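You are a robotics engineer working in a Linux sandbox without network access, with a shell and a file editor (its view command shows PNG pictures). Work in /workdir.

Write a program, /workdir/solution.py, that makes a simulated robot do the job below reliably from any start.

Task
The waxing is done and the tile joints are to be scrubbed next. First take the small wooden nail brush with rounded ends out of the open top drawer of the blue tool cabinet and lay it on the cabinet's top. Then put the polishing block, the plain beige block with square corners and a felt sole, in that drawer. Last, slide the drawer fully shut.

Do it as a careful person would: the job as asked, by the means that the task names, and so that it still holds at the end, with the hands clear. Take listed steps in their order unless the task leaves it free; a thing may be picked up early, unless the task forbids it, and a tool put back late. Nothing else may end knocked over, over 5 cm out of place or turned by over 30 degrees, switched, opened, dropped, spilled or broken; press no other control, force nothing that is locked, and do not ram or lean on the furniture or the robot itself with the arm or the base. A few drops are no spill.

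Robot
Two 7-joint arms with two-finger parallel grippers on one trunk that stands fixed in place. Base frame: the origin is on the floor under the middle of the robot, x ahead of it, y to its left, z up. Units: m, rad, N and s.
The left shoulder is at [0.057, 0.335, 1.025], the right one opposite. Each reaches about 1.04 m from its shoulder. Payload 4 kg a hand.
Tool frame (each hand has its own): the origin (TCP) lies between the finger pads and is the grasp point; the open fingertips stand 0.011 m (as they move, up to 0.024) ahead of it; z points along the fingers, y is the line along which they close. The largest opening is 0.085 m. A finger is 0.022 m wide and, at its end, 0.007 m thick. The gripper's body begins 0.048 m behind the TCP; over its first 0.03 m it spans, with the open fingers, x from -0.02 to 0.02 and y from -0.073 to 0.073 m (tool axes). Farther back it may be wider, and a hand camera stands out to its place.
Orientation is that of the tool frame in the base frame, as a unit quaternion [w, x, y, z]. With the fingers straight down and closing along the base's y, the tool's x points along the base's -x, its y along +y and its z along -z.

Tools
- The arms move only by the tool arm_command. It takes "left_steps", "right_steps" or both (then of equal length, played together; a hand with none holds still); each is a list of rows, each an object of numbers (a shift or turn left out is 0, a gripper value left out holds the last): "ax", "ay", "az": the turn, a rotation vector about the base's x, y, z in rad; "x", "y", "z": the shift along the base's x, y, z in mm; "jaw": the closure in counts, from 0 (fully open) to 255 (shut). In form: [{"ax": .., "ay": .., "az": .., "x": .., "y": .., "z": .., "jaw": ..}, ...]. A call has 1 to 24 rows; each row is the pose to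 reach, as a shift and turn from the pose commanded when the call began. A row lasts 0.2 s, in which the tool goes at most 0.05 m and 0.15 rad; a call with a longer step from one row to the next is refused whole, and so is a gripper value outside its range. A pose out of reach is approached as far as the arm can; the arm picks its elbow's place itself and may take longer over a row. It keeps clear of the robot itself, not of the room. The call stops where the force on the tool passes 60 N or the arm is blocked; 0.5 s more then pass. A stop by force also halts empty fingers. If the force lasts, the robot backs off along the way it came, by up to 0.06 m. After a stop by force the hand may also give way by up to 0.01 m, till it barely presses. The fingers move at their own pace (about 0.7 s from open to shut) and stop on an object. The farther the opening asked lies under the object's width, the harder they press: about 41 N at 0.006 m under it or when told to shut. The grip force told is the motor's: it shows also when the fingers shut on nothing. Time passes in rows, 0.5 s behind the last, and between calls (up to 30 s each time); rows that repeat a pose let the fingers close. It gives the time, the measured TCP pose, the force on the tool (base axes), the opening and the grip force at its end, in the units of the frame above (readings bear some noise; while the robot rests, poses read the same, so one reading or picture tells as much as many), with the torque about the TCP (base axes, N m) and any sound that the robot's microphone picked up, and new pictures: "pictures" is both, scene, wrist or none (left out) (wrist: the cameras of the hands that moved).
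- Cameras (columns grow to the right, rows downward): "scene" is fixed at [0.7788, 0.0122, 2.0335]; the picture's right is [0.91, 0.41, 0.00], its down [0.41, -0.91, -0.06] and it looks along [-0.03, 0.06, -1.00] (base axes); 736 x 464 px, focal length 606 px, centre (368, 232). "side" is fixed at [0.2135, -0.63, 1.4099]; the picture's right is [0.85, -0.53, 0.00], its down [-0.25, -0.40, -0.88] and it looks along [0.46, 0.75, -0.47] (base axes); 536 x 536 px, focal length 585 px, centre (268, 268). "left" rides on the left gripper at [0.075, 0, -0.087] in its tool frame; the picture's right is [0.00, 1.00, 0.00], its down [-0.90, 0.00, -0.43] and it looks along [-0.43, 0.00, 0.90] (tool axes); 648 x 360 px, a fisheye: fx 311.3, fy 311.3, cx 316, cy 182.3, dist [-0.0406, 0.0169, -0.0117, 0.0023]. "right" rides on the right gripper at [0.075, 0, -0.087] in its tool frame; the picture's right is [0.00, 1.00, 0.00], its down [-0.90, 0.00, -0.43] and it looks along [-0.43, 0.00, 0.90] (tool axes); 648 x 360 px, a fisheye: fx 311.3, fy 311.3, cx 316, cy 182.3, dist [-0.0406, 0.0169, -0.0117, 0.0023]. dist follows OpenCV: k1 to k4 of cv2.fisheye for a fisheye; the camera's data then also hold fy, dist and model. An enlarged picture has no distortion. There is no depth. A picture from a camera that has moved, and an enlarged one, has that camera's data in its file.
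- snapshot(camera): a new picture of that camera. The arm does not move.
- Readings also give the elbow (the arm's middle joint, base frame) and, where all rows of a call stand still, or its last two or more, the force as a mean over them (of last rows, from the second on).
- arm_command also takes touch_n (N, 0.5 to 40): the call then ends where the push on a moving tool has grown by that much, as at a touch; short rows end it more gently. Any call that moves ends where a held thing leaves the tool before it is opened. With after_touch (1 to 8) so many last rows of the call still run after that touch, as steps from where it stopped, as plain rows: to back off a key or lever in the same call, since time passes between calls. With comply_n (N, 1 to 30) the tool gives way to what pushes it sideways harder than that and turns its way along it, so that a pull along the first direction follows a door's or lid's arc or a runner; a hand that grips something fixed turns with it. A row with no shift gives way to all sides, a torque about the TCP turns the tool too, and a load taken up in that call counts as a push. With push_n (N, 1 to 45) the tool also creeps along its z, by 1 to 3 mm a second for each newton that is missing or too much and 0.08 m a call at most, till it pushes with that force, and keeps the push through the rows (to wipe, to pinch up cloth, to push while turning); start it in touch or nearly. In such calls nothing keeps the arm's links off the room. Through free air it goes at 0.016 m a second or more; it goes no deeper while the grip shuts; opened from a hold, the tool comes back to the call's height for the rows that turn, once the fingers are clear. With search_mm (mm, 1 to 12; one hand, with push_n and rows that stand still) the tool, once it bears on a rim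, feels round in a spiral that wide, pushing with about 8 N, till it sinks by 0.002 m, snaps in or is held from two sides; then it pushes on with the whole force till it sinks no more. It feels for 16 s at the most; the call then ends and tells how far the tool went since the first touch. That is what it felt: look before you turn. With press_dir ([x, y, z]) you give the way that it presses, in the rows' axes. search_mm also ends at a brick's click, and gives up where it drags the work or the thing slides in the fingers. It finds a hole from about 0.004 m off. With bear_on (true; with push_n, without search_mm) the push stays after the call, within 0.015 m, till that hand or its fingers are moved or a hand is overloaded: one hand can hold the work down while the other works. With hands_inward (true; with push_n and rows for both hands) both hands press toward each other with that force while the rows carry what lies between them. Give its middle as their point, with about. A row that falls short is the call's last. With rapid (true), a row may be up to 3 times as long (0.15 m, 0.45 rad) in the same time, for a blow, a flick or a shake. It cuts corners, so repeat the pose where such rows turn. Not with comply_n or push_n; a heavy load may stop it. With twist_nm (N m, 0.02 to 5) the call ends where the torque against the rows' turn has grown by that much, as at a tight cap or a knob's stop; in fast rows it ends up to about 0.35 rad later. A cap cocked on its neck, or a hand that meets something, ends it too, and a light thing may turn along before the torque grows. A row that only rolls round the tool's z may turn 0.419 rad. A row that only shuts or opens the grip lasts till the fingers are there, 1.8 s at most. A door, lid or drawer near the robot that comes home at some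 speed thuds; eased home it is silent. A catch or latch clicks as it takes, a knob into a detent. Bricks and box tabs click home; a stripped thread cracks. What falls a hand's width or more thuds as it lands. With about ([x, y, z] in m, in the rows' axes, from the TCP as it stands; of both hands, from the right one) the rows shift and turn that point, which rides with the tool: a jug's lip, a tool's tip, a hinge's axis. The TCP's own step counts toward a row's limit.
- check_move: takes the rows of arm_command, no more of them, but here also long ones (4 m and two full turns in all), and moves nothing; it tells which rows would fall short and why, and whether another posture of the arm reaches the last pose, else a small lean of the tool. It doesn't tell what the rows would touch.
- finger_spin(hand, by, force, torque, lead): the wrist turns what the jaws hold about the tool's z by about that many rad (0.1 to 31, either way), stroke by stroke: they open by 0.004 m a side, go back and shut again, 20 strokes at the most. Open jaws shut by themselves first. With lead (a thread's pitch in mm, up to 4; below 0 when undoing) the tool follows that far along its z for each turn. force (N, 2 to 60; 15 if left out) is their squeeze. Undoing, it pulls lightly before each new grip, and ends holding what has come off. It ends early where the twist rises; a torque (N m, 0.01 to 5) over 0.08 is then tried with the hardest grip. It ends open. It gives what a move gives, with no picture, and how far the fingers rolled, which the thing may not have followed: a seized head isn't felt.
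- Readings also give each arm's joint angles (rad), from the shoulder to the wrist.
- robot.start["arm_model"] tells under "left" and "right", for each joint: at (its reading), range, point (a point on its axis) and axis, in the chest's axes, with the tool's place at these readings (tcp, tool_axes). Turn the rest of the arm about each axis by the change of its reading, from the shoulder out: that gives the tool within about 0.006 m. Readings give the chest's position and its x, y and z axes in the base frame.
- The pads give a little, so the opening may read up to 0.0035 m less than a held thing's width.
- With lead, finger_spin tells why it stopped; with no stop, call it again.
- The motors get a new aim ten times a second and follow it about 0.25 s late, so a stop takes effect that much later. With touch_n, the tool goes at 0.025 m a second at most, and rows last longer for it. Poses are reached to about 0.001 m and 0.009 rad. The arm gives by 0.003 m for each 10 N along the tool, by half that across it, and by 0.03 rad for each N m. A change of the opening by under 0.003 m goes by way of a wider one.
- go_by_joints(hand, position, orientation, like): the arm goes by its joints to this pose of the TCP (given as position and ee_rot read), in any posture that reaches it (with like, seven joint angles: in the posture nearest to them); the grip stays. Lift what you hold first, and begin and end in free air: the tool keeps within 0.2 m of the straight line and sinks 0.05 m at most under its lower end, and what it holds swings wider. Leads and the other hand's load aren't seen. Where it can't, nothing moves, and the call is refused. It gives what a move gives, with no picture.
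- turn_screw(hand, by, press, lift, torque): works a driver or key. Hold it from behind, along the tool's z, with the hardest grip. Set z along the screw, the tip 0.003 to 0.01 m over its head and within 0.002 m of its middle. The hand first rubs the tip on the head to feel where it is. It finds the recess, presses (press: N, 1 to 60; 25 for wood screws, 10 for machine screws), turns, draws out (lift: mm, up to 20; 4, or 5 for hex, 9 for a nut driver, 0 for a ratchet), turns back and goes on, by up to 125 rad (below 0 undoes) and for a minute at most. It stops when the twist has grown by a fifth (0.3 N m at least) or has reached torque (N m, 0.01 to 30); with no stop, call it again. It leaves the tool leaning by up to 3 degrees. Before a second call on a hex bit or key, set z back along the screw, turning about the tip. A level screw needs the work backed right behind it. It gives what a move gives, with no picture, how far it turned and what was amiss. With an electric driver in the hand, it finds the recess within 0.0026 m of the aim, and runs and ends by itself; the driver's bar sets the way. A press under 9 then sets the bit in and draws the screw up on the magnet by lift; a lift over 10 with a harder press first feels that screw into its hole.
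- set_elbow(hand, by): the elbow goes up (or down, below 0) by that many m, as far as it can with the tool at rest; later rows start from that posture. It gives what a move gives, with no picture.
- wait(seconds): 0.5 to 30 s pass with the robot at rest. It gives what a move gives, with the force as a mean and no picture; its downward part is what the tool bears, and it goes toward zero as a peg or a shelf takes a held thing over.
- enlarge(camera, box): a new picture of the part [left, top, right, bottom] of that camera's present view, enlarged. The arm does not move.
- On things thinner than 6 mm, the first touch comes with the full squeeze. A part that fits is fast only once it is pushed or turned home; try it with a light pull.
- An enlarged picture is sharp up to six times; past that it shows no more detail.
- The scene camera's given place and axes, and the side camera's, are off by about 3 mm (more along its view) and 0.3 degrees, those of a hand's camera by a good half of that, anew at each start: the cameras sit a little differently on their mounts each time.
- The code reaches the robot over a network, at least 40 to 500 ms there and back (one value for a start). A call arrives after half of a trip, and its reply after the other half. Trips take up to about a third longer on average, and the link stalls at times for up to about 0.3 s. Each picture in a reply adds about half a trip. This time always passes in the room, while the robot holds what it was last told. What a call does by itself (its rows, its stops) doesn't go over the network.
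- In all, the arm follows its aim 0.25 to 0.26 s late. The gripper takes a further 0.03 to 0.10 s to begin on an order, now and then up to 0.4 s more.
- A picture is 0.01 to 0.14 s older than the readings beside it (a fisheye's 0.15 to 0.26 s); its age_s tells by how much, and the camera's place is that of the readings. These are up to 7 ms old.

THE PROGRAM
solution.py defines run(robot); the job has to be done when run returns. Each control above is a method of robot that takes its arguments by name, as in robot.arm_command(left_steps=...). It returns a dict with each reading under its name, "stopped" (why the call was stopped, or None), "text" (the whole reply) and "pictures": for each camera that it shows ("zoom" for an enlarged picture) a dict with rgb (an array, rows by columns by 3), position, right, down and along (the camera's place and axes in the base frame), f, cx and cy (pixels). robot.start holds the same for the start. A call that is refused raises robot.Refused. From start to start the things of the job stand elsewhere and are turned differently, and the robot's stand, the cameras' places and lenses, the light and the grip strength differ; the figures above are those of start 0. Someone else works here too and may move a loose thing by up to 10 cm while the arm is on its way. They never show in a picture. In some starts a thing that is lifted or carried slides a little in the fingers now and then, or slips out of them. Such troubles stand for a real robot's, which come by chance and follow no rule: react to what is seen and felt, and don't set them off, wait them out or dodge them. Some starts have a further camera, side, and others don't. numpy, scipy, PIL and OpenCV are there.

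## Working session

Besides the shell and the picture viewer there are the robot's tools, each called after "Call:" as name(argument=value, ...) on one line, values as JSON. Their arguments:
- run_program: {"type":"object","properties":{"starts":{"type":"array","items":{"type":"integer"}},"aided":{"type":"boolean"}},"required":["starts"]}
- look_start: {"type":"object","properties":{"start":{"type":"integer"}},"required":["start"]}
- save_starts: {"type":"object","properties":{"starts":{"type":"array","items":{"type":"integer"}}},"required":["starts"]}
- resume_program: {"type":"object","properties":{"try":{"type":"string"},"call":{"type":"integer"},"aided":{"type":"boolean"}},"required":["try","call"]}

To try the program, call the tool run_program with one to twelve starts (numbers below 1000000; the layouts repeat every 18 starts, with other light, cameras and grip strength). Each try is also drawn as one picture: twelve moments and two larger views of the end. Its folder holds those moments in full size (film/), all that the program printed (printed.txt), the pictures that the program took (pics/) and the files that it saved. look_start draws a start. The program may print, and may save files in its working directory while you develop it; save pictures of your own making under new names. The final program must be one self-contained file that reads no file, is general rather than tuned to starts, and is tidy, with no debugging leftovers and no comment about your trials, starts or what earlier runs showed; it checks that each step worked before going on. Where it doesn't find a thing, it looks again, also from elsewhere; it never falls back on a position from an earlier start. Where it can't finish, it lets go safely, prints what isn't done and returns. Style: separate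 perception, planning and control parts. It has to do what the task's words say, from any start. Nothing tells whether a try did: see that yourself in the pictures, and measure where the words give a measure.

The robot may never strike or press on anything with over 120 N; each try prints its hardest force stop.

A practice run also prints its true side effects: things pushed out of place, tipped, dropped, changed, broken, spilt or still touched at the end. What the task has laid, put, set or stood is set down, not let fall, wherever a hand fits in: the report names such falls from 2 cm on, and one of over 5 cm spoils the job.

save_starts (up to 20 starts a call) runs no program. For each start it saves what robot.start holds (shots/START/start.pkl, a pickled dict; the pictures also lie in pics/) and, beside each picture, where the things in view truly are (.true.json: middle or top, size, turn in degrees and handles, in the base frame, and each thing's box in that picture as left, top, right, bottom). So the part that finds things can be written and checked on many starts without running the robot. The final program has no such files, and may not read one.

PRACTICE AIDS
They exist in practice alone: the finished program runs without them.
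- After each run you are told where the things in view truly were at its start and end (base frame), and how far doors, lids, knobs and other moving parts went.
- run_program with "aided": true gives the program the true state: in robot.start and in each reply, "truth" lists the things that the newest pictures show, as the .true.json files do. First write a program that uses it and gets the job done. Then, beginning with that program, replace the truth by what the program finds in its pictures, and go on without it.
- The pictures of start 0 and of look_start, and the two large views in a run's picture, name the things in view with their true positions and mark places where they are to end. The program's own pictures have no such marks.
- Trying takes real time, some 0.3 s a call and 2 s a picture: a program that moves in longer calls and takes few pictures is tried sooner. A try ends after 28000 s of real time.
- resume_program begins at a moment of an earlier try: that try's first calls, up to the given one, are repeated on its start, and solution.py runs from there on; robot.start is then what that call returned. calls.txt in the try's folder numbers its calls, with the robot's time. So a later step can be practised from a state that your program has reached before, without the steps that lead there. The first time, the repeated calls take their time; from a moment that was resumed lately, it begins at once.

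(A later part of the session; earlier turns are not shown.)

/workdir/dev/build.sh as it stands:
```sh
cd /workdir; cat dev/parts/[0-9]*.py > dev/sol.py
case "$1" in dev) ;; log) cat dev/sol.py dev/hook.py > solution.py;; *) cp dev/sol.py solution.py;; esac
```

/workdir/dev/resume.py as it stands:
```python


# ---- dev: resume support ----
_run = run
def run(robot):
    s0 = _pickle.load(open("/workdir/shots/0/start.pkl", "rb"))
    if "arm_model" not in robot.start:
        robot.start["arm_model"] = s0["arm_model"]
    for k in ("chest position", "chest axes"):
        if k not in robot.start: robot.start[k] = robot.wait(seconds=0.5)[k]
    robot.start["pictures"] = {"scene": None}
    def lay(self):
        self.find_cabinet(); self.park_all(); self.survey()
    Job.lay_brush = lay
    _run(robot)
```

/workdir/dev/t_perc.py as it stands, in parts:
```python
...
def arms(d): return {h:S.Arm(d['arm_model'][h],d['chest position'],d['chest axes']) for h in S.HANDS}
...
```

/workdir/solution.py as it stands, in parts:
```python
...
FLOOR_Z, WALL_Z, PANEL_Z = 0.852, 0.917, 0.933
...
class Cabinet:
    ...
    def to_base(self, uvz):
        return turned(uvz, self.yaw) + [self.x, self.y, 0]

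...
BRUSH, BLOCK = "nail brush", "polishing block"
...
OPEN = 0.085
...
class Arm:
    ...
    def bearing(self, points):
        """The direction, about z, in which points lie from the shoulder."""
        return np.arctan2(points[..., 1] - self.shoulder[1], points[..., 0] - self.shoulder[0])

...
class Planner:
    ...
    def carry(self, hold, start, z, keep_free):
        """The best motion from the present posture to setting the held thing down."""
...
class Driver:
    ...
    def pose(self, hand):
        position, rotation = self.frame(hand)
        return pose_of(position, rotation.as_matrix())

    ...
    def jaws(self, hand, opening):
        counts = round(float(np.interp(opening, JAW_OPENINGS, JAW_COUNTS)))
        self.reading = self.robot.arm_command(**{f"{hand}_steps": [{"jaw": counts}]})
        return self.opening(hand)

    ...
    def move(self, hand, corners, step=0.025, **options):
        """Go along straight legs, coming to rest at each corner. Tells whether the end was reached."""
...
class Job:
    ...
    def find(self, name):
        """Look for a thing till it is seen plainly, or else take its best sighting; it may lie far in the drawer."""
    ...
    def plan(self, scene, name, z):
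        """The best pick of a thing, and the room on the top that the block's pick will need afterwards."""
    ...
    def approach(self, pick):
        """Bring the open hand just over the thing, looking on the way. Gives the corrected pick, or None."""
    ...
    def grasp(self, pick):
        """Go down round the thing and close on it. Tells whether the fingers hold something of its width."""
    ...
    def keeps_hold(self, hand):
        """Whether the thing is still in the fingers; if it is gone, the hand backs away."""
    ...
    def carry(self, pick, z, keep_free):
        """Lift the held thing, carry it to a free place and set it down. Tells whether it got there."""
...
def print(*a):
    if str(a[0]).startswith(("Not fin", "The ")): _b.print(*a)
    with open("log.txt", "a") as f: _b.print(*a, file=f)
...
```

Call:
run_program(starts=[217,223,225,232,228,233,221,222,216,226], aided=true)

```text
start 217: the program ran to its end; ended at 270 s after 162 calls; force stops 0; side effects: none; picture: runs/024_start217/film.png
truly, at the start (base frame, m): nail brush middle [0.585, 0.279, 0.869], turned 142.0 degrees; cabinet top top [0.918, 0.15, 0.96], turned -90.0 degrees; felt polishing block middle [0.903, 0.04, 0.976], turned 64.0 degrees; top cabinet drawer inside top [0.659, 0.15, 0.852], turned -90.0 degrees; top cabinet drawer middle [0.569, 0.15, 0.872], slid to 0.25 (shut 0.0, open 0.375)
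truly, at the end (base frame, m): nail brush middle [0.76, 0.014, 0.977], turned 111.0 degrees; cabinet top top [0.918, 0.15, 0.96], turned -90.0 degrees; felt polishing block middle [0.863, 0.074, 0.868], turned -25.0 degrees; top cabinet drawer middle [0.819, 0.15, 0.872], slid to -0.0 (shut 0.0, open 0.375)
truly, parts that move: top cabinet drawer slides from 0 (shut) to 375 (open) mm: 250 at the start, -0 to 250 on the way, -0 at the end; second cabinet drawer slides from 0 (shut) to 375 (open) mm: 0 at the start, 0 to 0 on the way, 0 at the end; third cabinet drawer slides from 0 (shut) to 375 (open) mm: 0 at the start, 0 to 0 on the way, 0 at the end; fourth cabinet drawer slides from 0 (shut) to 375 (open) mm: 0 at the start, 0 to 0 on the way, 0 at the end; degreaser bottle trigger turns from 0 (shut) to 20 (open) degrees: -0 at the start, -0 to -0 on the way, -0 at the end

start 223: the program ran to its end; ended at 203 s after 99 calls; force stops 0; side effects: none; picture: runs/024_start223/film.png
truly, at the start (base frame, m): nail brush middle [0.694, -0.081, 0.869], turned -172.0 degrees; cabinet top top [0.968, 0.1, 0.96], turned -90.0 degrees; felt polishing block middle [0.832, -0.066, 0.976], turned 51.0 degrees; top cabinet drawer inside top [0.709, 0.1, 0.852], turned -90.0 degrees; top cabinet drawer middle [0.619, 0.1, 0.872], slid to 0.25 (shut 0.0, open 0.375)
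truly, at the end (base frame, m): nail brush middle [0.819, 0.204, 0.977], turned 150.0 degrees; cabinet top top [0.968, 0.1, 0.96], turned -90.0 degrees; felt polishing block middle [0.921, -0.097, 0.868], turned 55.0 degrees; top cabinet drawer middle [0.869, 0.1, 0.872], slid to -0.0 (shut 0.0, open 0.375)
truly, parts that move: top cabinet drawer slides from 0 (shut) to 375 (open) mm: 250 at the start, -0 to 250 on the way, -0 at the end; second cabinet drawer slides from 0 (shut) to 375 (open) mm: 0 at the start, 0 to 0 on the way, 0 at the end; third cabinet drawer slides from 0 (shut) to 375 (open) mm: 0 at the start, 0 to 0 on the way, 0 at the end; fourth cabinet drawer slides from 0 (shut) to 375 (open) mm: 0 at the start, 0 to 0 on the way, 0 at the end; degreaser bottle trigger turns from 0 (shut) to 20 (open) degrees: -0 at the start, -0 to -0 on the way, -0 at the end

start 225: the program ran to its end; ended at 196 s after 106 calls; force stops 0; side effects: none; picture: runs/024_start225/film.png
truly, at the start (base frame, m): nail brush middle [0.517, -0.057, 0.869], turned 5.0 degrees; cabinet top top [0.918, 0.1, 0.96], turned -90.0 degrees; felt polishing block middle [0.732, 0.112, 0.976], turned 98.0 degrees; top cabinet drawer inside top [0.659, 0.1, 0.852], turned -90.0 degrees; top cabinet drawer middle [0.569, 0.1, 0.872], slid to 0.25 (shut 0.0, open 0.375)
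truly, at the end (base frame, m): nail brush middle [0.768, -0.05, 0.977], turned 22.0 degrees; cabinet top top [0.918, 0.1, 0.96], turned -90.0 degrees; felt polishing block middle [0.858, 0.131, 0.868], turned 69.0 degrees; top cabinet drawer middle [0.819, 0.1, 0.872], slid to -0.0 (shut 0.0, open 0.375)
truly, parts that move: top cabinet drawer slides from 0 (shut) to 375 (open) mm: 250 at the start, -0 to 250 on the way, -0 at the end; second cabinet drawer slides from 0 (shut) to 375 (open) mm: 0 at the start, 0 to 0 on the way, 0 at the end; third cabinet drawer slides from 0 (shut) to 375 (open) mm: 0 at the start, 0 to 0 on the way, 0 at the end; degreaser bottle trigger turns from 0 (shut) to 20 (open) degrees: -0 at the start, -0 to -0 on the way, -0 at the end; fourth cabinet drawer slides from 0 (shut) to 375 (open) mm: 0 at the start, 0 to 0 on the way, 0 at the end

start 232: the program ran to its end; ended at 208 s after 115 calls; force stops 0; side effects: none; picture: runs/024_start232/film.png
truly, at the start (base frame, m): nail brush middle [0.65, 0.017, 0.869], turned -23.0 degrees; cabinet top top [0.918, 0.15, 0.96], turned -90.0 degrees; felt polishing block middle [0.915, -0.012, 0.976], turned 110.0 degrees; top cabinet drawer inside top [0.659, 0.15, 0.852], turned -90.0 degrees; top cabinet drawer middle [0.569, 0.15, 0.872], slid to 0.25 (shut 0.0, open 0.375)
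truly, at the end (base frame, m): nail brush middle [0.757, -0.015, 0.977], turned -71.0 degrees; cabinet top top [0.918, 0.15, 0.96], turned -90.0 degrees; felt polishing block middle [0.86, 0.042, 0.868], turned 151.0 degrees; top cabinet drawer middle [0.819, 0.15, 0.872], slid to -0.0 (shut 0.0, open 0.375)
truly, parts that move: top cabinet drawer slides from 0 (shut) to 375 (open) mm: 250 at the start, -0 to 250 on the way, -0 at the end; degreaser bottle trigger turns from 0 (shut) to 20 (open) degrees: -0 at the start, -0 to -0 on the way, -0 at the end; second cabinet drawer slides from 0 (shut) to 375 (open) mm: 0 at the start, 0 to 0 on the way, 0 at the end; third cabinet drawer slides from 0 (shut) to 375 (open) mm: 0 at the start, 0 to 0 on the way, 0 at the end; fourth cabinet drawer slides from 0 (shut) to 375 (open) mm: 0 at the start, 0 to 0 on the way, 0 at the end

start 228: the program ran to its end; ended at 173 s after 101 calls; force stops 0; side effects: none; picture: runs/024_start228/film.png
truly, at the start (base frame, m): nail brush middle [0.652, 0.26, 0.869], turned 100.0 degrees; cabinet top top [0.968, 0.15, 0.96], turned -90.0 degrees; felt polishing block middle [0.888, -0.021, 0.976], turned -84.0 degrees; top cabinet drawer inside top [0.709, 0.15, 0.852], turned -90.0 degrees; top cabinet drawer middle [0.619, 0.15, 0.872], slid to 0.25 (shut 0.0, open 0.375)
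truly, at the end (base frame, m): nail brush middle [0.942, 0.12, 0.977], turned 166.0 degrees; cabinet top top [0.968, 0.15, 0.96], turned -90.0 degrees; felt polishing block middle [0.921, -0.056, 0.868], turned -52.0 degrees; top cabinet drawer middle [0.869, 0.15, 0.872], slid to -0.0 (shut 0.0, open 0.375)
truly, parts that move: top cabinet drawer slides from 0 (shut) to 375 (open) mm: 250 at the start, -0 to 250 on the way, -0 at the end; degreaser bottle trigger turns from 0 (shut) to 20 (open) degrees: -0 at the start, -0 to -0 on the way, -0 at the end; second cabinet drawer slides from 0 (shut) to 375 (open) mm: 0 at the start, 0 to 0 on the way, 0 at the end; third cabinet drawer slides from 0 (shut) to 375 (open) mm: 0 at the start, 0 to 0 on the way, 0 at the end; fourth cabinet drawer slides from 0 (shut) to 375 (open) mm: 0 at the start, 0 to 0 on the way, 0 at the end

start 233: the program ran to its end; ended at 213 s after 126 calls; force stops 0; side effects: none; picture: runs/024_start233/film.png
truly, at the start (base frame, m): nail brush middle [0.485, -0.438, 0.869], turned 129.0 degrees; cabinet top top [0.5, -0.718, 0.96], turned 180.0 degrees; felt polishing block middle [0.339, -0.878, 0.976], turned -152.0 degrees; top cabinet drawer inside top [0.5, -0.459, 0.852], turned 180.0 degrees; top cabinet drawer middle [0.5, -0.369, 0.872], slid to 0.25 (shut 0.0, open 0.375); hand brush middle [0.25, -0.71, 0.999], turned -90.0 degrees; paste wax tin middle [0.52, -0.671, 0.974], turned -90.0 degrees; degreaser bottle middle [0.48, -0.891, 1.095], turned 180.0 degrees; degreaser bottle trigger middle [0.517, -0.891, 1.185], turned to -0.0 degrees (shut 0.0, open 20.0); second cabinet drawer middle [0.5, -0.619, 0.779], slid to 0.0 (shut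 0.0, open 0.375); batch card middle [0.7, -0.651, 0.96], turned 180.0 degrees; ink pad middle [0.63, -0.811, 0.968], turned 180.0 degrees
truly, at the end (base frame, m): nail brush middle [0.529, -0.556, 0.977], turned 155.0 degrees; cabinet top top [0.5, -0.718, 0.96], turned 180.0 degrees; felt polishing block middle [0.326, -0.647, 0.868], turned -13.0 degrees; top cabinet drawer middle [0.5, -0.619, 0.872], slid to -0.0 (shut 0.0, open 0.375)
truly, parts that move: top cabinet drawer slides from 0 (shut) to 375 (open) mm: 250 at the start, -0 to 250 on the way, -0 at the end; degreaser bottle trigger turns from 0 (shut) to 20 (open) degrees: -0 at the start, -0 to -0 on the way, -0 at the end; second cabinet drawer slides from 0 (shut) to 375 (open) mm: 0 at the start, 0 to 0 on the way, 0 at the end; third cabinet drawer slides from 0 (shut) to 375 (open) mm: 0 at the start, 0 to 0 on the way, 0 at the end; fourth cabinet drawer slides from 0 (shut) to 375 (open) mm: 0 at the start, 0 to 0 on the way, 0 at the end

start 221: the program ran to its end; ended at 182 s after 109 calls; force stops 0; side effects: none; picture: runs/024_start221/film.png
truly, at the start (base frame, m): nail brush middle [0.531, 0.226, 0.869], turned 49.0 degrees; cabinet top top [0.918, 0.1, 0.96], turned -90.0 degrees; felt polishing block middle [0.929, -0.007, 0.976], turned -128.0 degrees; top cabinet drawer inside top [0.659, 0.1, 0.852], turned -90.0 degrees; top cabinet drawer middle [0.569, 0.1, 0.872], slid to 0.25 (shut 0.0, open 0.375)
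truly, at the end (base frame, m): nail brush middle [0.767, 0.336, 0.977], turned -180.0 degrees; cabinet top top [0.918, 0.1, 0.96], turned -90.0 degrees; felt polishing block middle [0.863, 0.023, 0.868], turned -146.0 degrees; top cabinet drawer middle [0.819, 0.1, 0.872], slid to -0.0 (shut 0.0, open 0.375)
truly, parts that move: top cabinet drawer slides from 0 (shut) to 375 (open) mm: 250 at the start, -0 to 250 on the way, -0 at the end; second cabinet drawer slides from 0 (shut) to 375 (open) mm: 0 at the start, 0 to 0 on the way, 0 at the end; third cabinet drawer slides from 0 (shut) to 375 (open) mm: 0 at the start, 0 to 0 on the way, 0 at the end; fourth cabinet drawer slides from 0 (shut) to 375 (open) mm: 0 at the start, 0 to 0 on the way, 0 at the end; degreaser bottle trigger turns from 0 (shut) to 20 (open) degrees: -0 at the start, -0 to -0 on the way, -0 at the end

start 222: the program ran to its end; ended at 258 s after 125 calls; force stops 0; side effects: none; picture: runs/024_start222/film.png
truly, at the start (base frame, m): nail brush middle [0.557, 0.278, 0.869], turned 54.0 degrees; cabinet top top [0.968, 0.1, 0.96], turned -90.0 degrees; felt polishing block middle [0.867, -0.079, 0.976], turned 4.0 degrees; top cabinet drawer inside top [0.709, 0.1, 0.852], turned -90.0 degrees; top cabinet drawer middle [0.619, 0.1, 0.872], slid to 0.25 (shut 0.0, open 0.375)
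truly, at the end (base frame, m): nail brush middle [0.832, 0.368, 0.977], turned -178.0 degrees; cabinet top top [0.968, 0.1, 0.96], turned -90.0 degrees; felt polishing block middle [1.02, -0.098, 0.868], turned -33.0 degrees; top cabinet drawer middle [0.869, 0.1, 0.872], slid to -0.0 (shut 0.0, open 0.375)
truly, parts that move: top cabinet drawer slides from 0 (shut) to 375 (open) mm: 250 at the start, -0 to 353.5 on the way, -0 at the end; second cabinet drawer slides from 0 (shut) to 375 (open) mm: 0 at the start, 0 to 0 on the way, 0 at the end; third cabinet drawer slides from 0 (shut) to 375 (open) mm: 0 at the start, 0 to 0 on the way, 0 at the end; degreaser bottle trigger turns from 0 (shut) to 20 (open) degrees: -0 at the start, -0 to -0 on the way, -0 at the end; fourth cabinet drawer slides from 0 (shut) to 375 (open) mm: 0 at the start, 0 to 0 on the way, 0 at the end

start 216: the program ran to its end; ended at 300 s after 152 calls; force stops 0; side effects: none; picture: runs/024_start216/film.png
truly, at the start (base frame, m): nail brush middle [0.625, 0.008, 0.869], turned 163.0 degrees; cabinet top top [0.918, 0.1, 0.96], turned -90.0 degrees; felt polishing block middle [0.848, -0.031, 0.976], turned -105.0 degrees; top cabinet drawer inside top [0.659, 0.1, 0.852], turned -90.0 degrees; top cabinet drawer middle [0.569, 0.1, 0.872], slid to 0.25 (shut 0.0, open 0.375)
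truly, at the end (base frame, m): nail brush middle [0.775, 0.37, 0.977], turned -177.0 degrees; cabinet top top [0.918, 0.1, 0.96], turned -90.0 degrees; top cabinet drawer middle [0.819, 0.1, 0.872], slid to -0.0 (shut 0.0, open 0.375)
truly, parts that move: top cabinet drawer slides from 0 (shut) to 375 (open) mm: 250 at the start, -0 to 250 on the way, -0 at the end; second cabinet drawer slides from 0 (shut) to 375 (open) mm: 0 at the start, 0 to 0 on the way, 0 at the end; third cabinet drawer slides from 0 (shut) to 375 (open) mm: 0 at the start, 0 to 0 on the way, 0 at the end; fourth cabinet drawer slides from 0 (shut) to 375 (open) mm: 0 at the start, 0 to 0 on the way, 0 at the end; degreaser bottle trigger turns from 0 (shut) to 20 (open) degrees: -0 at the start, -0 to -0 on the way, -0 at the end

start 226: the program ran to its end; ended at 185 s after 101 calls; force stops 0; side effects: none; picture: runs/024_start226/film.png
truly, at the start (base frame, m): nail brush middle [0.462, -0.003, 0.869], turned -122.0 degrees; cabinet top top [0.861, -0.154, 0.96], turned -135.0 degrees; felt polishing block middle [0.618, -0.141, 0.976], turned -161.0 degrees; top cabinet drawer inside top [0.678, 0.029, 0.852], turned -135.0 degrees; top cabinet drawer middle [0.615, 0.092, 0.872], slid to 0.25 (shut 0.0, open 0.375); paste wax tin middle [0.751, -0.112, 0.974], turned -45.0 degrees; hand brush middle [0.679, -0.326, 0.999], turned -45.0 degrees
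truly, at the end (base frame, m): nail brush middle [0.746, -0.238, 0.977], turned -171.0 degrees; cabinet top top [0.861, -0.154, 0.96], turned -135.0 degrees; felt polishing block middle [0.692, -0.211, 0.868], turned -146.0 degrees; top cabinet drawer middle [0.791, -0.084, 0.872], slid to -0.0 (shut 0.0, open 0.375)
truly, parts that move: top cabinet drawer slides from 0 (shut) to 375 (open) mm: 250 at the start, -0 to 250 on the way, -0 at the end; second cabinet drawer slides from 0 (shut) to 375 (open) mm: 0 at the start, 0 to 0 on the way, 0 at the end; third cabinet drawer slides from 0 (shut) to 375 (open) mm: 0 at the start, 0 to 0 on the way, 0 at the end; fourth cabinet drawer slides from 0 (shut) to 375 (open) mm: 0 at the start, 0 to 0 on the way, 0 at the end; degreaser bottle trigger turns from 0 (shut) to 20 (open) degrees: -0 at the start, -0 to -0 on the way, -0 at the end
```

```bash
cd /workdir; for s in 217 223 225 232 233 216; do echo == $s; grep -h "PLAN\|make_room\|pull_\|drag\|carry \|grasp \|approach .*None\|Not fin\|set_down .*False\|feel True" runs/024_start$s/log.txt | sed 's/ -> \[.*//; s/stopped in row//; s/F\[.*\]//' | cut -c1-100; done; grep look runs/024_start216/log.txt | tail -2 | cut -c1-220
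```

```text
== 217
[40] PLAN 4.4s left c1.1 yaw-47 sk-10 t38 r0 ah5 z29 o71
[72] grasp 0s -> True
    feel True miss [-0.308 -0.122 12.391]   13 (left hand): touch open 0.036 
[91] carry 0s -> True
[94] PLAN 1.9s left c2.6 yaw-26 sk-90 t45 r0 ah6 z20 o85
[116] grasp 0s -> True
[128] carry 2s -> False
[130] PLAN 1.7s right c2.0 yaw45 sk-20 t45 r0 ah6 z37 o85
[156] grasp 0s -> True
    feel True miss [ 1.245 -1.689 31.779]   6 (right hand): touch open 0.0 
[172] set_down 0s -> False
[175] carry 2s -> False
[176] PLAN 1.5s left c0.2 yaw50 sk0 t22 r0 ah3 z27 o75
[208] grasp 0s -> True
    feel True miss [ 0.088 -1.207 19.831]   8 (left hand): touch open 0.05 
    feel True miss [ 0.288 -0.607  7.031]   5 (left hand): touch open 0.05 
[228] carry 0s -> True
    feel True miss [-8.058  1.765  0.188]   22 (left hand): touch open 0.0002 click
== 223
[45] PLAN 4.0s left c0.9 yaw8 sk0 t38 r0 ah5 z29 o61
[84] grasp 0s -> True
    feel True miss [ 0.028 -0.462 12.391]   12 (left hand): touch open 0.0361 
[107] carry 0s -> True
[112] PLAN 1.7s left c2.2 yaw-39 sk-90 t45 r0 ah6 z20 o85
[136] grasp 0s -> True
    feel True miss [ 0.419 -0.722 12.619]   14 (left hand): touch open 0.08 
[158] carry 0s -> True
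    feel True miss [-7.222  0.497  1.288]   22 (left hand): touch open 0.0 click
== 225
[47] PLAN 22.4s right c2.1 yaw6 sk0 t22 r0 ah3 z41 o61
[88] grasp 0s -> True
    feel True miss [ 1.043  0.486 12.563]   11 (right hand): touch open 0.0358 
[105] carry 1s -> True
[109] PLAN 1.9s left c2.0 yaw8 sk-90 t22 r0 ah3 z20 o85
[136] grasp 0s -> True
    feel True miss [-0.345  1.003 11.805]   14 (left hand): touch open 0.08 
[154] carry 1s -> True
    feel True miss [-5.603  0.321  0.288]   23 (left hand): touch open 0.0002 click
== 232
[39] PLAN 4.2s left c0.8 yaw-23 sk0 t38 r0 ah5 z29 o71
[70] grasp 0s -> True
    feel True miss [ 0.396  0.451 12.491]   13 (left hand): touch open 0.0361 
[89] carry 0s -> True
[92] PLAN 1.5s left c4.9 yaw-40 sk30 t53 r9 ah6 z29 o85
[92] make_room 0s -> False
    feel True miss [-0.204 -0.14   6.816]   11 (left hand): touch open 0.0 
[124] drag 9s -> True
[125] PLAN 2.1s left c2.3 yaw-66 sk20 t45 r9 ah6 z30 o85
[144] grasp 0s -> True
    feel True miss [-0.9   -0.745 17.628]   10 (left hand): touch open 0.0509 
[163] carry 0s -> True
== 233
[36] PLAN 4.5s right c0.4 yaw-50 sk-0 t30 r0 ah4 z29 o61
[66] grasp 0s -> True
    feel True miss [-0.427 -0.16  11.964]   13 (right hand): touch open 0.036 
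[83] carry 1s -> True
[86] PLAN 3.0s right c3.2 yaw-151 sk0 t7 r9 ah1 z31 o75
[113] grasp 0s -> True
[122] carry 1s -> False
[124] PLAN 1.9s right c3.4 yaw-151 sk-20 t0 r9 ah21 z30 o85
[144] grasp 0s -> True
    feel True miss [-1.301 -0.326 10.733]   13 (right hand): touch open 0.0502 
[170] carry 1s -> True
== 216
[47] PLAN 4.1s left c1.6 yaw-17 sk0 t22 r9 ah3 z33 o71
[84] approach 2s -> None
[86] PLAN 4.9s left c1.7 yaw-8 sk10 t30 r0 ah4 z40 o71
[112] grasp 0s -> True
    feel True miss [ 1.665  0.553 11.231]   14 (left hand): touch open 0.0364 
[138] carry 1s -> True
[143] PLAN 1.4s right c2.6 yaw46 sk-30 t38 r-9 ah5 z31 o85
[172] grasp 0s -> True
    feel True miss [-3.315  0.379 49.935]   1 (right hand): the held thing left the tool open 0.0001
[188] set_down 0s -> False
[191] carry 0s -> False
[193] PLAN 1.4s left c0.2 yaw28 sk-0 t22 r0 ah3 z27 o85
[230] grasp 0s -> True
    feel True miss [-0.851  0.693 12.631]   11 (left hand): touch open 0.05 
[252] carry 1s -> True
    feel True miss [-7.627  0.776  0.188]   23 (left hand): touch open 0.0 click
[234] look18 0.4s ['N0 [-0.142  0.272  0.96 ] yaw1.5 q1.00 ERR(0.6,1.8,-1.5)'] {}
[254] look19 0.5s ['N0 [-0.142  0.272  0.96 ] yaw1.2 q1.00 ERR(0.7,1.8,-1.8)', 'P0 [-0.309 -0.148  0.852] yaw-34.8 q1.00 ERR(-0.7,3.0,0.2)'] {}
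```

```bash
cd /workdir; cat dev/probe_drop.py; cat dev/t_right.py; grep -n "PLAN\|grasp\|carry" runs/024_start223/log.txt | cut -c1-60; awk '$2>105 && $2<142' runs/024_start223/calls.txt | tr '\n' ';'
```

```text
# ---- dev probe: drop things on purpose to collect odd rests ----
def _true_thing(job, name):
    g = _S["truth"]["nail brush" if name == BRUSH else "felt polishing block"]
    t = g["tilt"]; z = FLOOR_Z if g["centre"][2] < 0.93 else MAT_Z; h = 2 * (g["centre"][2] - z)
    k = 0 if t < 30 else (3 if name == BRUSH else 2) if t > 150 else 3 if (name == BLOCK and h > 0.07) else 1
    return Thing(RESTS[name][k], *g["centre"][:2], z, np.radians(g["yaw"]))
_upd2 = Job.update
def _update2(self, views):
    seen = _upd2(self, views)
    for name in RESTS:
        if any(h.name == name for h in self.holding.values()): continue
        t = _true_thing(self, name)
        if name not in seen or np.linalg.norm(seen[name].foot - t.foot) > 0.006 or seen[name].rest.size != t.rest.size:
            print("   TRUTH USED", _loc(self, t)); seen[name] = self.scene.things[name] = t
    return seen
Job.update = _update2
def run(robot):
    job = Job(robot); rng = np.random.default_rng(int(1000 * robot.start["left_position"][0]) + SEED); d = job.driver
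    job.find_cabinet(); job.park_all(); job.survey()
    for name in ORDER:
        try:
            thing = job.find(name)
            pick, _ = job.plan(job.scene, thing, FLOOR_Z)
            if pick is None: continue
            pick = job.approach(pick)
            if not (pick and job.grasp(pick)): continue
            hand = pick.approach.hand
            d.move(hand, pick.carry[:2], 0.02)
            if not job.keeps_hold(hand): continue
            p = d.pose(hand); p[2] = max(p[2], 1.03); d.move(hand, [p])
            cab = job.scene.cabinet
            p[:2] = cab.to_base([-0.36, 0.11 if hand == "left" else -0.13, 0])[:2]; p[3] = d.arms[hand].bearing(p); d.move(hand, [p])
            p[4] = -0.9 if pick.hold.tilt > 0.3 else 1.1; p[5] = rng.choice([0, 0.6, -0.6]); p[2] = 1.0; d.move(hand, [p])
            d.jaws(hand, OPEN); del job.holding[hand]
            p[2] += 0.06; p[4:] = 0.3, 0; d.move(hand, [p]); job.way_back.pop(hand, None)
            job.look(["scene", hand])
        except Trouble as e:
            print("Not fin", e)
    job.park_all(); job.look(job.corrections)
SEED = 0
ORDER = [BRUSH] * 5 + [BLOCK] * 6
from t_mc import *
def one(k):
    rng=np.random.default_rng(k); s=k%18; sc=scene_of(s); A,J=parked(s,sc,False); t0=time.time()
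    rest=S.RESTS[S.BLOCK][rng.choice([1,2,2,3])]; b=sc.things.pop(S.BRUSH)
    if rng.random()<.7:
        for _ in range(99):
            t=S.Thing(rest,*sc.cabinet.to_base([rng.uniform(-.44,-.24),rng.uniform(-.25,.2),.852]),rng.uniform(0,7))
            pts=t.foot+S.turned(S.lattice((-.5,.5),(-.5,.5),[.5])*rest.size,t.yaw)
            if sc.cabinet.to_local(pts)[:,0].min()>-.46: break
    else: t=replace(sc.things[S.BLOCK],rest=rest,yaw=rng.uniform(0,7))
    line=f'{k} r{S.RESTS[S.BLOCK].index(rest)} uv{sc.cabinet.to_local(t.foot)} {np.degrees(S.wrap(t.yaw-sc.cabinet.yaw)):.0f}:'
    for step in range(5):
        sc.things[S.BLOCK]=t; PL=[S.Planner(h,A,J,sc) for h in S.HANDS]
        p=S.plan_pick(PL,t,S.FLOOR_Z,True); how='tip'
        if p is None: p=S.plan_pick(PL,t,S.FLOOR_Z); how='plain'
        if p is None: line+=' NONE'; break
        line+=f' {how} {p.approach.hand[0]}{p.cost:.1f} t{np.degrees(p.approach.path[-1,4]):.0f}'
        t=p.hold.thing(p.carry[-1],S.FLOOR_Z)
        if t.rest.upright: line+=' OK'; break
    return line+f' {time.time()-t0:.0f}s'
if __name__=='__main__':
    for r in mp.Pool(2).imap(one,range(int(sys.argv[1]),int(sys.argv[2]))): print(r)
5:[45] PLAN 4.0s left c0.9 yaw8 sk0 t38 r0 ah5 z29 o61 -> [ 
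12:[84] grasp 0s -> True
17:[107] carry 0s -> True
20:[112] PLAN 1.7s left c2.2 yaw-39 sk-90 t45 r0 ah6 z20 o85
27:[136] grasp 0s -> True
32:[158] carry 0s -> True
49 105.2 s arm_command;50 106.8 s arm_command;51 107.2 s snapshot;52 108.9 s wait;53 109.4 s snapshot;54 110.5 s snapshot;55 112.2 s wait;56 112.7 s snapshot;57 117.7 s go_by_joints;58 119.3 s arm_command;59 119.7 s snapshot;60 121.5 s wait;61 122.0 s snapshot;62 124.2 s arm_command;63 125.5 s arm_command;64 125.9 s snapshot;65 127.7 s wait;66 128.2 s snapshot;67 129.9 s arm_command;68 131.1 s arm_command;69 134.1 s arm_command;70 136.0 s arm_command;71 137.7 s arm_command;72 138.2 s snapshot;73 139.9 s wait;74 140.4 s snapshot;
```

```bash
cd /workdir; cat > dev/probe_tip.py <<'E'

# ---- dev probe: drop the block on purpose till it lies tipped, then go on as usual ----
_stow = Job.stow_block
def _probe(job):
    d = job.driver; rng = np.random.default_rng(int(1e4 * abs(job.scene.cabinet.x)) + SEED)
    for _ in range(7):
        thing = job.find(BLOCK)
        if thing.tipped: break
        pick, _ = job.plan(job.scene, BLOCK, FLOOR_Z)
        if pick is None: continue
        pick = job.approach(pick)
        if not (pick and job.grasp(pick)): continue
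        hand = pick.approach.hand
        d.move(hand, [*pick.lift, pick.carry[1]], 0.02)
        if not job.keeps_hold(hand): continue
        p = d.pose(hand); p[2] = max(p[2], 1.04); d.move(hand, [p])
        cab = job.scene.cabinet
        p[:2] = cab.to_base([-0.35, 0.11 if hand == "left" else -0.13, 0])[:2]; p[3] = d.arms[hand].bearing(p); d.move(hand, [p])
        p[4] = -0.9 if pick.hold.tilt > 0.3 else 1.1; p[5] = rng.choice([0, 0.6, -0.6]); p[2] = 1.0; d.move(hand, [p])
        d.jaws(hand, OPEN); del job.holding[hand]
        p[2] += 0.08; p[4:] = 0.3, 0; d.move(hand, [p]); job.way_back.pop(hand, None)
    print("PROBE DONE")
    _stow(job)
Job.stow_block = _probe
SEED = 0
E
sh dev/build.sh log; cat dev/resume.py dev/probe_tip.py >> solution.py; for s in 217 225 228 226; do t=$(grep "carry .*True" runs/024_start$s/log.txt | head -1 | sed 's/\[\([0-9]*\)\].*/\1/'); echo $s $(awk -v t=$t '$2>t+0.5' runs/024_start$s/calls.txt | head -1); done
```

```text
217 52 92.2 s wait
225 54 106.5 s wait
228 53 92.1 s wait
226 51 101.6 s wait
```

Call:
resume_program(try="024_start223", call=53, aided=true)

```text
start 223: the program ran to its end; ended at 363 s after 126 calls; force stops 0; side effects: wax pad was dropped, not set down; felt polishing block was let fall 9 cm into its place; picture: runs/025_start223/film.png
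truly, at the start (base frame, m): nail brush middle [0.694, -0.081, 0.869], turned -172.0 degrees; cabinet top top [0.968, 0.1, 0.96], turned -90.0 degrees; felt polishing block middle [0.832, -0.066, 0.976], turned 51.0 degrees; top cabinet drawer inside top [0.709, 0.1, 0.852], turned -90.0 degrees; top cabinet drawer middle [0.619, 0.1, 0.872], slid to 0.25 (shut 0.0, open 0.375)
truly, at the end (base frame, m): nail brush middle [0.819, 0.204, 0.977], turned 150.0 degrees; cabinet top top [0.968, 0.1, 0.96], turned -90.0 degrees; felt polishing block middle [0.899, 0.203, 0.868], turned 167.0 degrees; top cabinet drawer middle [0.869, 0.1, 0.872], slid to -0.0 (shut 0.0, open 0.375)
truly, parts that move: top cabinet drawer slides from 0 (shut) to 375 (open) mm: 250 at the start, -0 to 250 on the way, -0 at the end; second cabinet drawer slides from 0 (shut) to 375 (open) mm: 0 at the start, 0 to 0 on the way, 0 at the end; third cabinet drawer slides from 0 (shut) to 375 (open) mm: 0 at the start, 0 to 0 on the way, 0 at the end; fourth cabinet drawer slides from 0 (shut) to 375 (open) mm: 0 at the start, 0 to 0 on the way, 0 at the end; degreaser bottle trigger turns from 0 (shut) to 20 (open) degrees: -0 at the start, -0 to -0 on the way, -0 at the end
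```

```bash
cd /workdir; cut -c1-230 runs/025_start223/log.txt | sed "s/'N[0-9][^']*',* *//" | grep -v "travel True" | cut -c1-170
```

```text
[114] look1 1.8s ['P0 [-0.136 -0.166  0.96 ] yaw50.6 q1.00 ERR(-3.2,0.2,-0.4)'] {'tin': [-0.048, 0.021, 0], 'hand brush': [-0.009, -0.251, 0], 'card': [-0.066, 0.201, 
[134] look2 2.4s ['P0 [-0.136 -0.165  0.96 ] yaw50.9 q1.00 ERR(0.0,-0.7,-0.1)'] {'tin': [-0.045, 0.021, 0], 'hand brush': [-0.006, -0.251, 0], 'card': [-0.066, 0.201,
[134] survey Cabinet(x=np.float64(0.9676832738505211), y=np.float64(0.09902038615599318), yaw=np.float64(0.0022890712700565654), out=np.float64(0.24743545765709588)) {'sc
[140] look3 0.3s ['P0 [-0.136 -0.165  0.96 ] yaw50.9 q1.00 ERR(0.1,-0.7,-0.1)'] {}
[140] PLAN 1.8s left c2.3 yaw-39 sk-90 t45 r0 ah6 z20 o85 -> [ 0.667 -0.093  0.872 -0.616]
    jaws left 0.085 -> 0.0852 F[-0.4, -0.6, -0.7] grip 0.2
[163] look4 0.3s ['P0 [-0.135 -0.166  0.96 ] yaw51.2 q0.99 ERR(1.1,-0.9,0.2)'] {}
[169] look5 0.3s ['P0 [-0.134 -0.165  0.96 ] yaw51.2 q0.98 ERR(2.2,-0.4,0.2)'] {}
[172] approach 1s -> left c2.3 yaw-39 sk-90 t45 r0 ah6 z20 o85 -> [ 0.667 -0.093  0.872 -0.616]
    feel False miss [-0.495 -0.401 -0.881] F[0.7, 0.1, 0.0]  open 0.0852 
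    jaws left 0.000 -> 0.0797 F[-0.2, 0.2, 0.5] grip 23.8
[177] grasp 0s -> True
    PLAY FAILED miss [-1.632 -0.519 13.4  ] None open 0.0797 F[-0.9, 0.1, -1.1] q[-0.023  1.047 -0.408  0.398 -0.028  2.046  0.031] {'left hand out of reach, approached a
    jaws left 0.085 -> 0.0856 F[0.8, -0.1, 0.0] grip 0.2
[196] look6 1.9s ['P2 [-0.312  0.249  0.852] yaw99.7 q0.98 ERR(0.9,-1.1,-0.3) z0.868 tilt180'] {}
PROBE DONE
[200] look7 0.3s ['P2 [-0.312  0.249  0.852] yaw99.8 q0.99 ERR(0.9,-1.1,-0.2) z0.868 tilt180'] {}
[200] PLAN 3.6s left c2.4 yaw-90 sk-10 t-45 r0 ah10 z26 o75 -> [ 0.622  0.258  0.898 -1.462]
    jaws left 0.075 -> 0.0753 F[0.3, 0.8, 0.4] grip 0.1
[214] look8 0.3s ['P2 [-0.312  0.246  0.852] yaw99.4 q1.00 ERR(1.3,-3.9,-0.6) z0.868 tilt180'] {}
[220] look9 0.3s ['P2 [-0.312  0.248  0.852] yaw99.7 q0.99 ERR(1.0,-1.8,-0.3) z0.868 tilt180'] {}
[222] approach 1s -> left c2.4 yaw-90 sk-10 t-45 r0 ah10 z26 o75 -> [ 0.622  0.258  0.898 -1.462]
    feel False miss [-0.155  0.495 -0.055] F[-0.8, 0.4, -0.4]  open 0.0753 
    jaws left 0.000 -> 0.0499 F[-0.3, 0.6, 2.5] grip 23.5
[229] grasp 0s -> True
[233] look10 0.2s [] {}
    feel True miss [ 0.284 -0.227 15.943] F[0.3, -0.4, 0.9] stopped in row 17 (left hand): touch open 0.0499 
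    jaws left 0.075 -> 0.0752 F[-0.3, -0.5, 0.7] grip 0.0
[255] set_down 0s -> True
[255] carry 0s -> True
[257] look11 0.3s ['P3 [-0.343  0.147  0.852] yaw-84.0 q1.00 ERR(1.2,-1.9,0.0) z0.892 tilt90'] {}
[257] PLAN 2.9s left c1.1 yaw-94 sk-10 t-53 r0 ah-2 z38 o85 -> [ 0.649  0.203  0.879 -0.221]
    jaws left 0.085 -> 0.0851 F[0.7, 0.4, -0.6] grip 0.0
[272] look12 0.3s ['P3 [-0.344  0.145  0.852] yaw-88.5 q0.94 ERR(0.8,-3.9,-4.5) z0.892 tilt90'] {}
[278] look13 0.3s ['P3 [-0.343  0.144  0.852] yaw-85.6 q0.90 ERR(0.9,-4.5,-1.6) z0.892 tilt90'] {}
[280] approach 1s -> left c1.1 yaw-96 sk-10 t-53 r0 ah-2 z38 o85 -> [ 0.649  0.203  0.879 -0.221]
    feel False miss [-0.11   1.017  0.62 ] F[0.0, 0.1, 0.7]  open 0.0851 
    jaws left 0.000 -> 0.0512 F[-0.3, 0.4, 2.0] grip 24.0
[288] grasp 0s -> True
[293] look14 0.3s [] {}
    feel True miss [ 0.616  0.913 19.873] F[0.1, -0.1, -0.9] stopped in row 9 (left hand): touch open 0.0504 
    PLAY FAILED miss [ 0.616 -0.387  5.673] None open 0.05 F[-1.4, 0.2, 7.2] q[ 0.201  0.564 -0.01   1.934  0.    -0.014  0.019] {}
    feel False miss [ 0.616 -0.387  5.673] F[-1.4, 0.2, 7.2]  open 0.05 
    jaws left 0.085 -> 0.085 F[0.0, -0.2, -0.2] grip 0.2
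    PLAY FAILED miss [-0.584 -0.187 -6.   ] None open 0.085 F[-0.5, -0.6, -0.2] q[ 0.201  0.515 -0.01   1.906 -0.007  0.073  0.014] {}
[318] set_down 0s -> True
[318] carry 0s -> True
[320] look15 0.3s ['P0 [-0.318  0.105  0.852] yaw-13.4 q1.00 ERR(1.0,0.3,-0.4)'] {}
    jaws left 0.000 -> 0.0001 F[0.2, 0.6, 1.2] grip 17.2
    feel False miss [ 0.201  0.166 -0.212] F[-0.5, 0.3, 0.6]  open 0.0001 
    feel True miss [-7.334  0.812  1.288] F[-0.5, -0.1, -0.7] stopped in row 22 (left hand): touch open 0.0001 click
    drawer (0.0, np.float64(0.08163708994785944))
[354] shut_drawer 0s -> None
```

Call:
resume_program(try="024_start226", call=51, aided=true)

```text
start 226: the program ran to its end; ended at 322 s after 128 calls; force stops 0; side effects: none; picture: runs/026_start226/film.png
truly, at the start (base frame, m): nail brush middle [0.462, -0.003, 0.869], turned -122.0 degrees; cabinet top top [0.861, -0.154, 0.96], turned -135.0 degrees; felt polishing block middle [0.618, -0.141, 0.976], turned -161.0 degrees; top cabinet drawer inside top [0.678, 0.029, 0.852], turned -135.0 degrees; top cabinet drawer middle [0.615, 0.092, 0.872], slid to 0.25 (shut 0.0, open 0.375); paste wax tin middle [0.751, -0.112, 0.974], turned -45.0 degrees; hand brush middle [0.679, -0.326, 0.999], turned -45.0 degrees
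truly, at the end (base frame, m): nail brush middle [0.746, -0.238, 0.977], turned -171.0 degrees; cabinet top top [0.861, -0.154, 0.96], turned -135.0 degrees; felt polishing block middle [0.698, -0.204, 0.868], turned 37.0 degrees; top cabinet drawer middle [0.791, -0.084, 0.872], slid to -0.0 (shut 0.0, open 0.375)
truly, parts that move: top cabinet drawer slides from 0 (shut) to 375 (open) mm: 250 at the start, -0 to 250 on the way, -0 at the end; second cabinet drawer slides from 0 (shut) to 375 (open) mm: 0 at the start, 0 to 0 on the way, 0 at the end; third cabinet drawer slides from 0 (shut) to 375 (open) mm: 0 at the start, 0 to 0 on the way, 0 at the end; fourth cabinet drawer slides from 0 (shut) to 375 (open) mm: 0 at the start, 0 to 0 on the way, 0 at the end; degreaser bottle trigger turns from 0 (shut) to 20 (open) degrees: -0 at the start, -0 to -0 on the way, -0 at the end
```

Call:
resume_program(try="024_start225", call=54, aided=true)

```text
start 225: the program ran to its end; ended at 316 s after 108 calls; force stops 0; side effects: wax pad was dropped, not set down; felt polishing block was let fall 10 cm into its place; picture: runs/027_start225/film.png
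truly, at the start (base frame, m): nail brush middle [0.517, -0.057, 0.869], turned 5.0 degrees; cabinet top top [0.918, 0.1, 0.96], turned -90.0 degrees; felt polishing block middle [0.732, 0.112, 0.976], turned 98.0 degrees; top cabinet drawer inside top [0.659, 0.1, 0.852], turned -90.0 degrees; top cabinet drawer middle [0.569, 0.1, 0.872], slid to 0.25 (shut 0.0, open 0.375)
truly, at the end (base frame, m): nail brush middle [0.768, -0.05, 0.977], turned 22.0 degrees; cabinet top top [0.918, 0.1, 0.96], turned -90.0 degrees; felt polishing block middle [0.833, 0.252, 0.868], turned 172.0 degrees; top cabinet drawer middle [0.819, 0.1, 0.872], slid to -0.0 (shut 0.0, open 0.375)
truly, parts that move: top cabinet drawer slides from 0 (shut) to 375 (open) mm: 250 at the start, -0 to 250 on the way, -0 at the end; second cabinet drawer slides from 0 (shut) to 375 (open) mm: 0 at the start, 0 to 0 on the way, 0 at the end; third cabinet drawer slides from 0 (shut) to 375 (open) mm: 0 at the start, 0 to 0 on the way, 0 at the end; degreaser bottle trigger turns from 0 (shut) to 20 (open) degrees: -0 at the start, -0 to -0 on the way, -0 at the end; fourth cabinet drawer slides from 0 (shut) to 375 (open) mm: 0 at the start, 0 to 0 on the way, 0 at the end
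```

```bash
cd /workdir; for r in 026_start226 027_start225; do echo == $r; sed -n '/PROBE DONE/,$p' runs/$r/log.txt | sed "s/'N[0-9][^']*',* *//" | grep -v "travel True\|jaws\|approach .*-> [lr]" | cut -c1-130; done
```

```text
== 026_start226
PROBE DONE
[179] look7 0.3s ['P1 [-0.368 -0.086  0.852] yaw235.0 q0.95 ERR(0.4,0.4,0.0) z0.877 tilt90'] {}
[179] PLAN 5.3s left c1.1 yaw55 sk0 t38 r0 ah-4 z29 o57 -> [ 0.567 -0.027  0.897  1.379]
[200] look8 0.3s ['P1 [-0.368 -0.084  0.852] yaw233.4 q1.00 ERR(2.1,1.0,-1.6) z0.877 tilt90'] {}
[204] look9 0.3s ['P1 [-0.367 -0.084  0.852] yaw234.7 q1.00 ERR(2.6,0.6,-0.3) z0.877 tilt90'] {}
    feel False miss [ 0.547 -1.335  0.455] F[-0.9, 0.4, -0.2]  open 0.0563 
[211] grasp 0s -> True
[214] look10 0.3s [] {}
    feel True miss [ 0.268  0.807 11.63 ] F[0.8, 0.2, 0.5] stopped in row 19 (left hand): touch open 0.0351 
[233] set_down 0s -> True
[233] carry 0s -> True
[234] look11 2.4s ['P3 [-0.299 -0.118  0.852] yaw79.1 q0.99 ERR(0.5,1.4,-88.9) z0.892 tilt90'] {}
[234] PLAN 2.1s left c1.1 yaw-11 sk-90 t45 r0 ah-13 z53 o75 -> [ 0.53  -0.019  0.878  0.64 ]
[249] look12 0.3s ['P3 [-0.296 -0.12   0.852] yaw77.2 q0.96 ERR(1.8,-1.8,89.2) z0.892 tilt90'] {}
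[253] look13 0.3s ['P3 [-0.296 -0.119  0.852] yaw77.4 q0.94 ERR(1.9,-1.3,89.4) z0.892 tilt90'] {}
    feel False miss [-0.209  0.046  0.579] F[0.6, -0.4, -0.1]  open 0.0744 
[261] grasp 0s -> True
[264] look14 0.2s [] {}
    feel True miss [1.559 0.359 9.663] F[-0.1, 0.1, 0.1] stopped in row 14 (left hand): touch open 0.05 
[282] set_down 0s -> True
[282] carry 0s -> True
[283] look15 0.3s ['P0 [-0.33  -0.146  0.852] yaw36.7 q1.00 ERR(3.7,0.9,-0.3)'] {}
    feel False miss [ 0.204  0.22  -0.312] F[-0.3, 0.9, 0.9]  open 0.0 
    feel True miss [-7.302  6.629  1.388] F[-0.9, 0.7, 1.2] stopped in row 20 (left hand): touch open 0.0 click
    drawer (0.0, np.float64(0.08919859528541565))
[318] shut_drawer 0s -> None
== 027_start225
PROBE DONE
[176] look7 0.5s ['P1 [-0.42   0.143  0.852] yaw265.9 q0.90 ERR(0.1,-2.5,-0.1) z0.877 tilt90'] {}
[176] PLAN 2.9s left c7.3 yaw76 sk-10 t-30 r18 ah28 z51 o67 -> [0.62  0.211 0.896 1.14 ]
[176] PLAN 3.7s left c7.4 yaw-104 sk-10 t30 r-18 ah-28 z51 o67 -> [ 0.587  0.223  0.907 -1.465]
[176] PLAN 4.8s left c7.5 yaw-104 sk-10 t30 r-18 ah-28 z51 o67 -> [ 0.573  0.163  0.907 -1.579]
[176] PLAN 7.9s left c8.9 yaw-114 sk-20 t53 r-18 ah-26 z50 o57 -> [ 0.48   0.246  0.91  -0.205]
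[176] make_room 16s -> False
[211] look8 0.5s ['P1 [-0.42   0.142  0.852] yaw265.9 q0.95 ERR(0.6,-2.6,-0.1) z0.877 tilt90'] {}
    feel True miss [-0.134  0.373  5.138] F[-0.4, 0.6, 1.0] stopped in row 11 (left hand): touch open 0.0 
    PLAY FAILED miss [-0.13  -0.428 -9.762] None open 0.0 F[-0.5, -0.4, -0.4] q[ 0.162  0.614 -0.014  1.428  0.002  1.096  0.033] 
[227] drag 11s -> True
[228] look9 0.9s ['P0 [-0.383  0.14   0.852] yaw86.2 q1.00 ERR(-0.5,-2.3,-0.8)'] {}
[228] PLAN 2.0s left c1.2 yaw-114 sk-20 t30 r0 ah4 z27 o85 -> [ 0.579  0.251  0.879 -0.156]
[241] look10 0.5s ['P0 [-0.384  0.142  0.852] yaw86.6 q1.00 ERR(-2.3,-0.3,-0.4)'] {}
[245] look11 0.5s ['P0 [-0.384  0.142  0.852] yaw86.5 q1.00 ERR(-1.8,-0.1,-0.5)'] {}
    feel False miss [-1.081  0.028 -0.722] F[0.5, -1.0, -0.2]  open 0.0853 
[251] grasp 0s -> True
[254] look12 0.5s [] {}
    feel True miss [ 1.914  0.705 12.978] F[-0.4, -0.4, 0.5] stopped in row 11 (left hand): touch open 0.0504 
[271] set_down 0s -> True
[271] carry 1s -> True
[272] look13 0.5s ['P0 [-0.334  0.15   0.852] yaw-8.0 q1.00 ERR(-0.4,-1.6,0.0)'] {}
    feel False miss [-1.033 -0.316 -0.312] F[0.1, -0.2, 1.2]  open 0.0 
    feel True miss [-5.405 -0.839  0.588] F[-0.5, 0.5, 0.9] stopped in row 22 (left hand): touch open 0.0 click
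    drawer (0.0, np.float64(0.10917051583528518))
[306] shut_drawer 0s -> None
```

```bash
cd /workdir; for r in 026_start226 027_start225; do echo == $r; sed -n '1,/PROBE DONE/p' runs/$r/log.txt | sed "s/'N[0-9][^']*',* *//" | tail -7 | cut -c1-170; done; echo; grep -l "left the tool" runs/0*/log.txt | wc -l;  grep -h -B1 -A0 "carry .*False" runs/02[14]*/log.txt | grep -c .
```

```text
== 026_start226
[156] approach 1s -> right c2.2 yaw29 sk10 t7 r0 ah1 z37 o85 -> [ 0.508 -0.038  0.889  0.587]
    feel False miss [ 0.258 -0.569  1.156] F[-0.1, 0.3, -0.1]  open 0.0849 
    jaws right 0.000 -> 0.0499 F[-0.4, 0.5, 2.6] grip 24.2
[161] grasp 0s -> True
    jaws right 0.085 -> 0.0852 F[0.4, 0.0, -0.2] grip 0.1
[175] look6 2.2s ['P1 [-0.368 -0.086  0.852] yaw235.0 q0.95 ERR(0.3,0.4,0.0) z0.877 tilt90'] {}
PROBE DONE
== 027_start225
    feel False miss [0.152 0.023 0.105] F[-0.1, 0.1, -0.2]  open 0.0853 
    jaws left 0.000 -> 0.0799 F[0.6, -0.4, 0.6] grip 24.7
[160] grasp 0s -> True
    PLAY FAILED miss [-0.716  0.287 14.2  ] None open 0.0799 F[0.7, -0.3, 0.2] q[ 0.213  0.92  -0.065  0.604  0.045  2.049 -0.016] {'left hand out of reach, approached as
    jaws left 0.085 -> 0.0853 F[-0.2, 0.0, -0.2] grip 0.1
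[172] look6 2.3s ['P1 [-0.42   0.143  0.852] yaw265.9 q0.90 ERR(0.2,-2.5,-0.1) z0.877 tilt90'] {}
PROBE DONE

18
23
```

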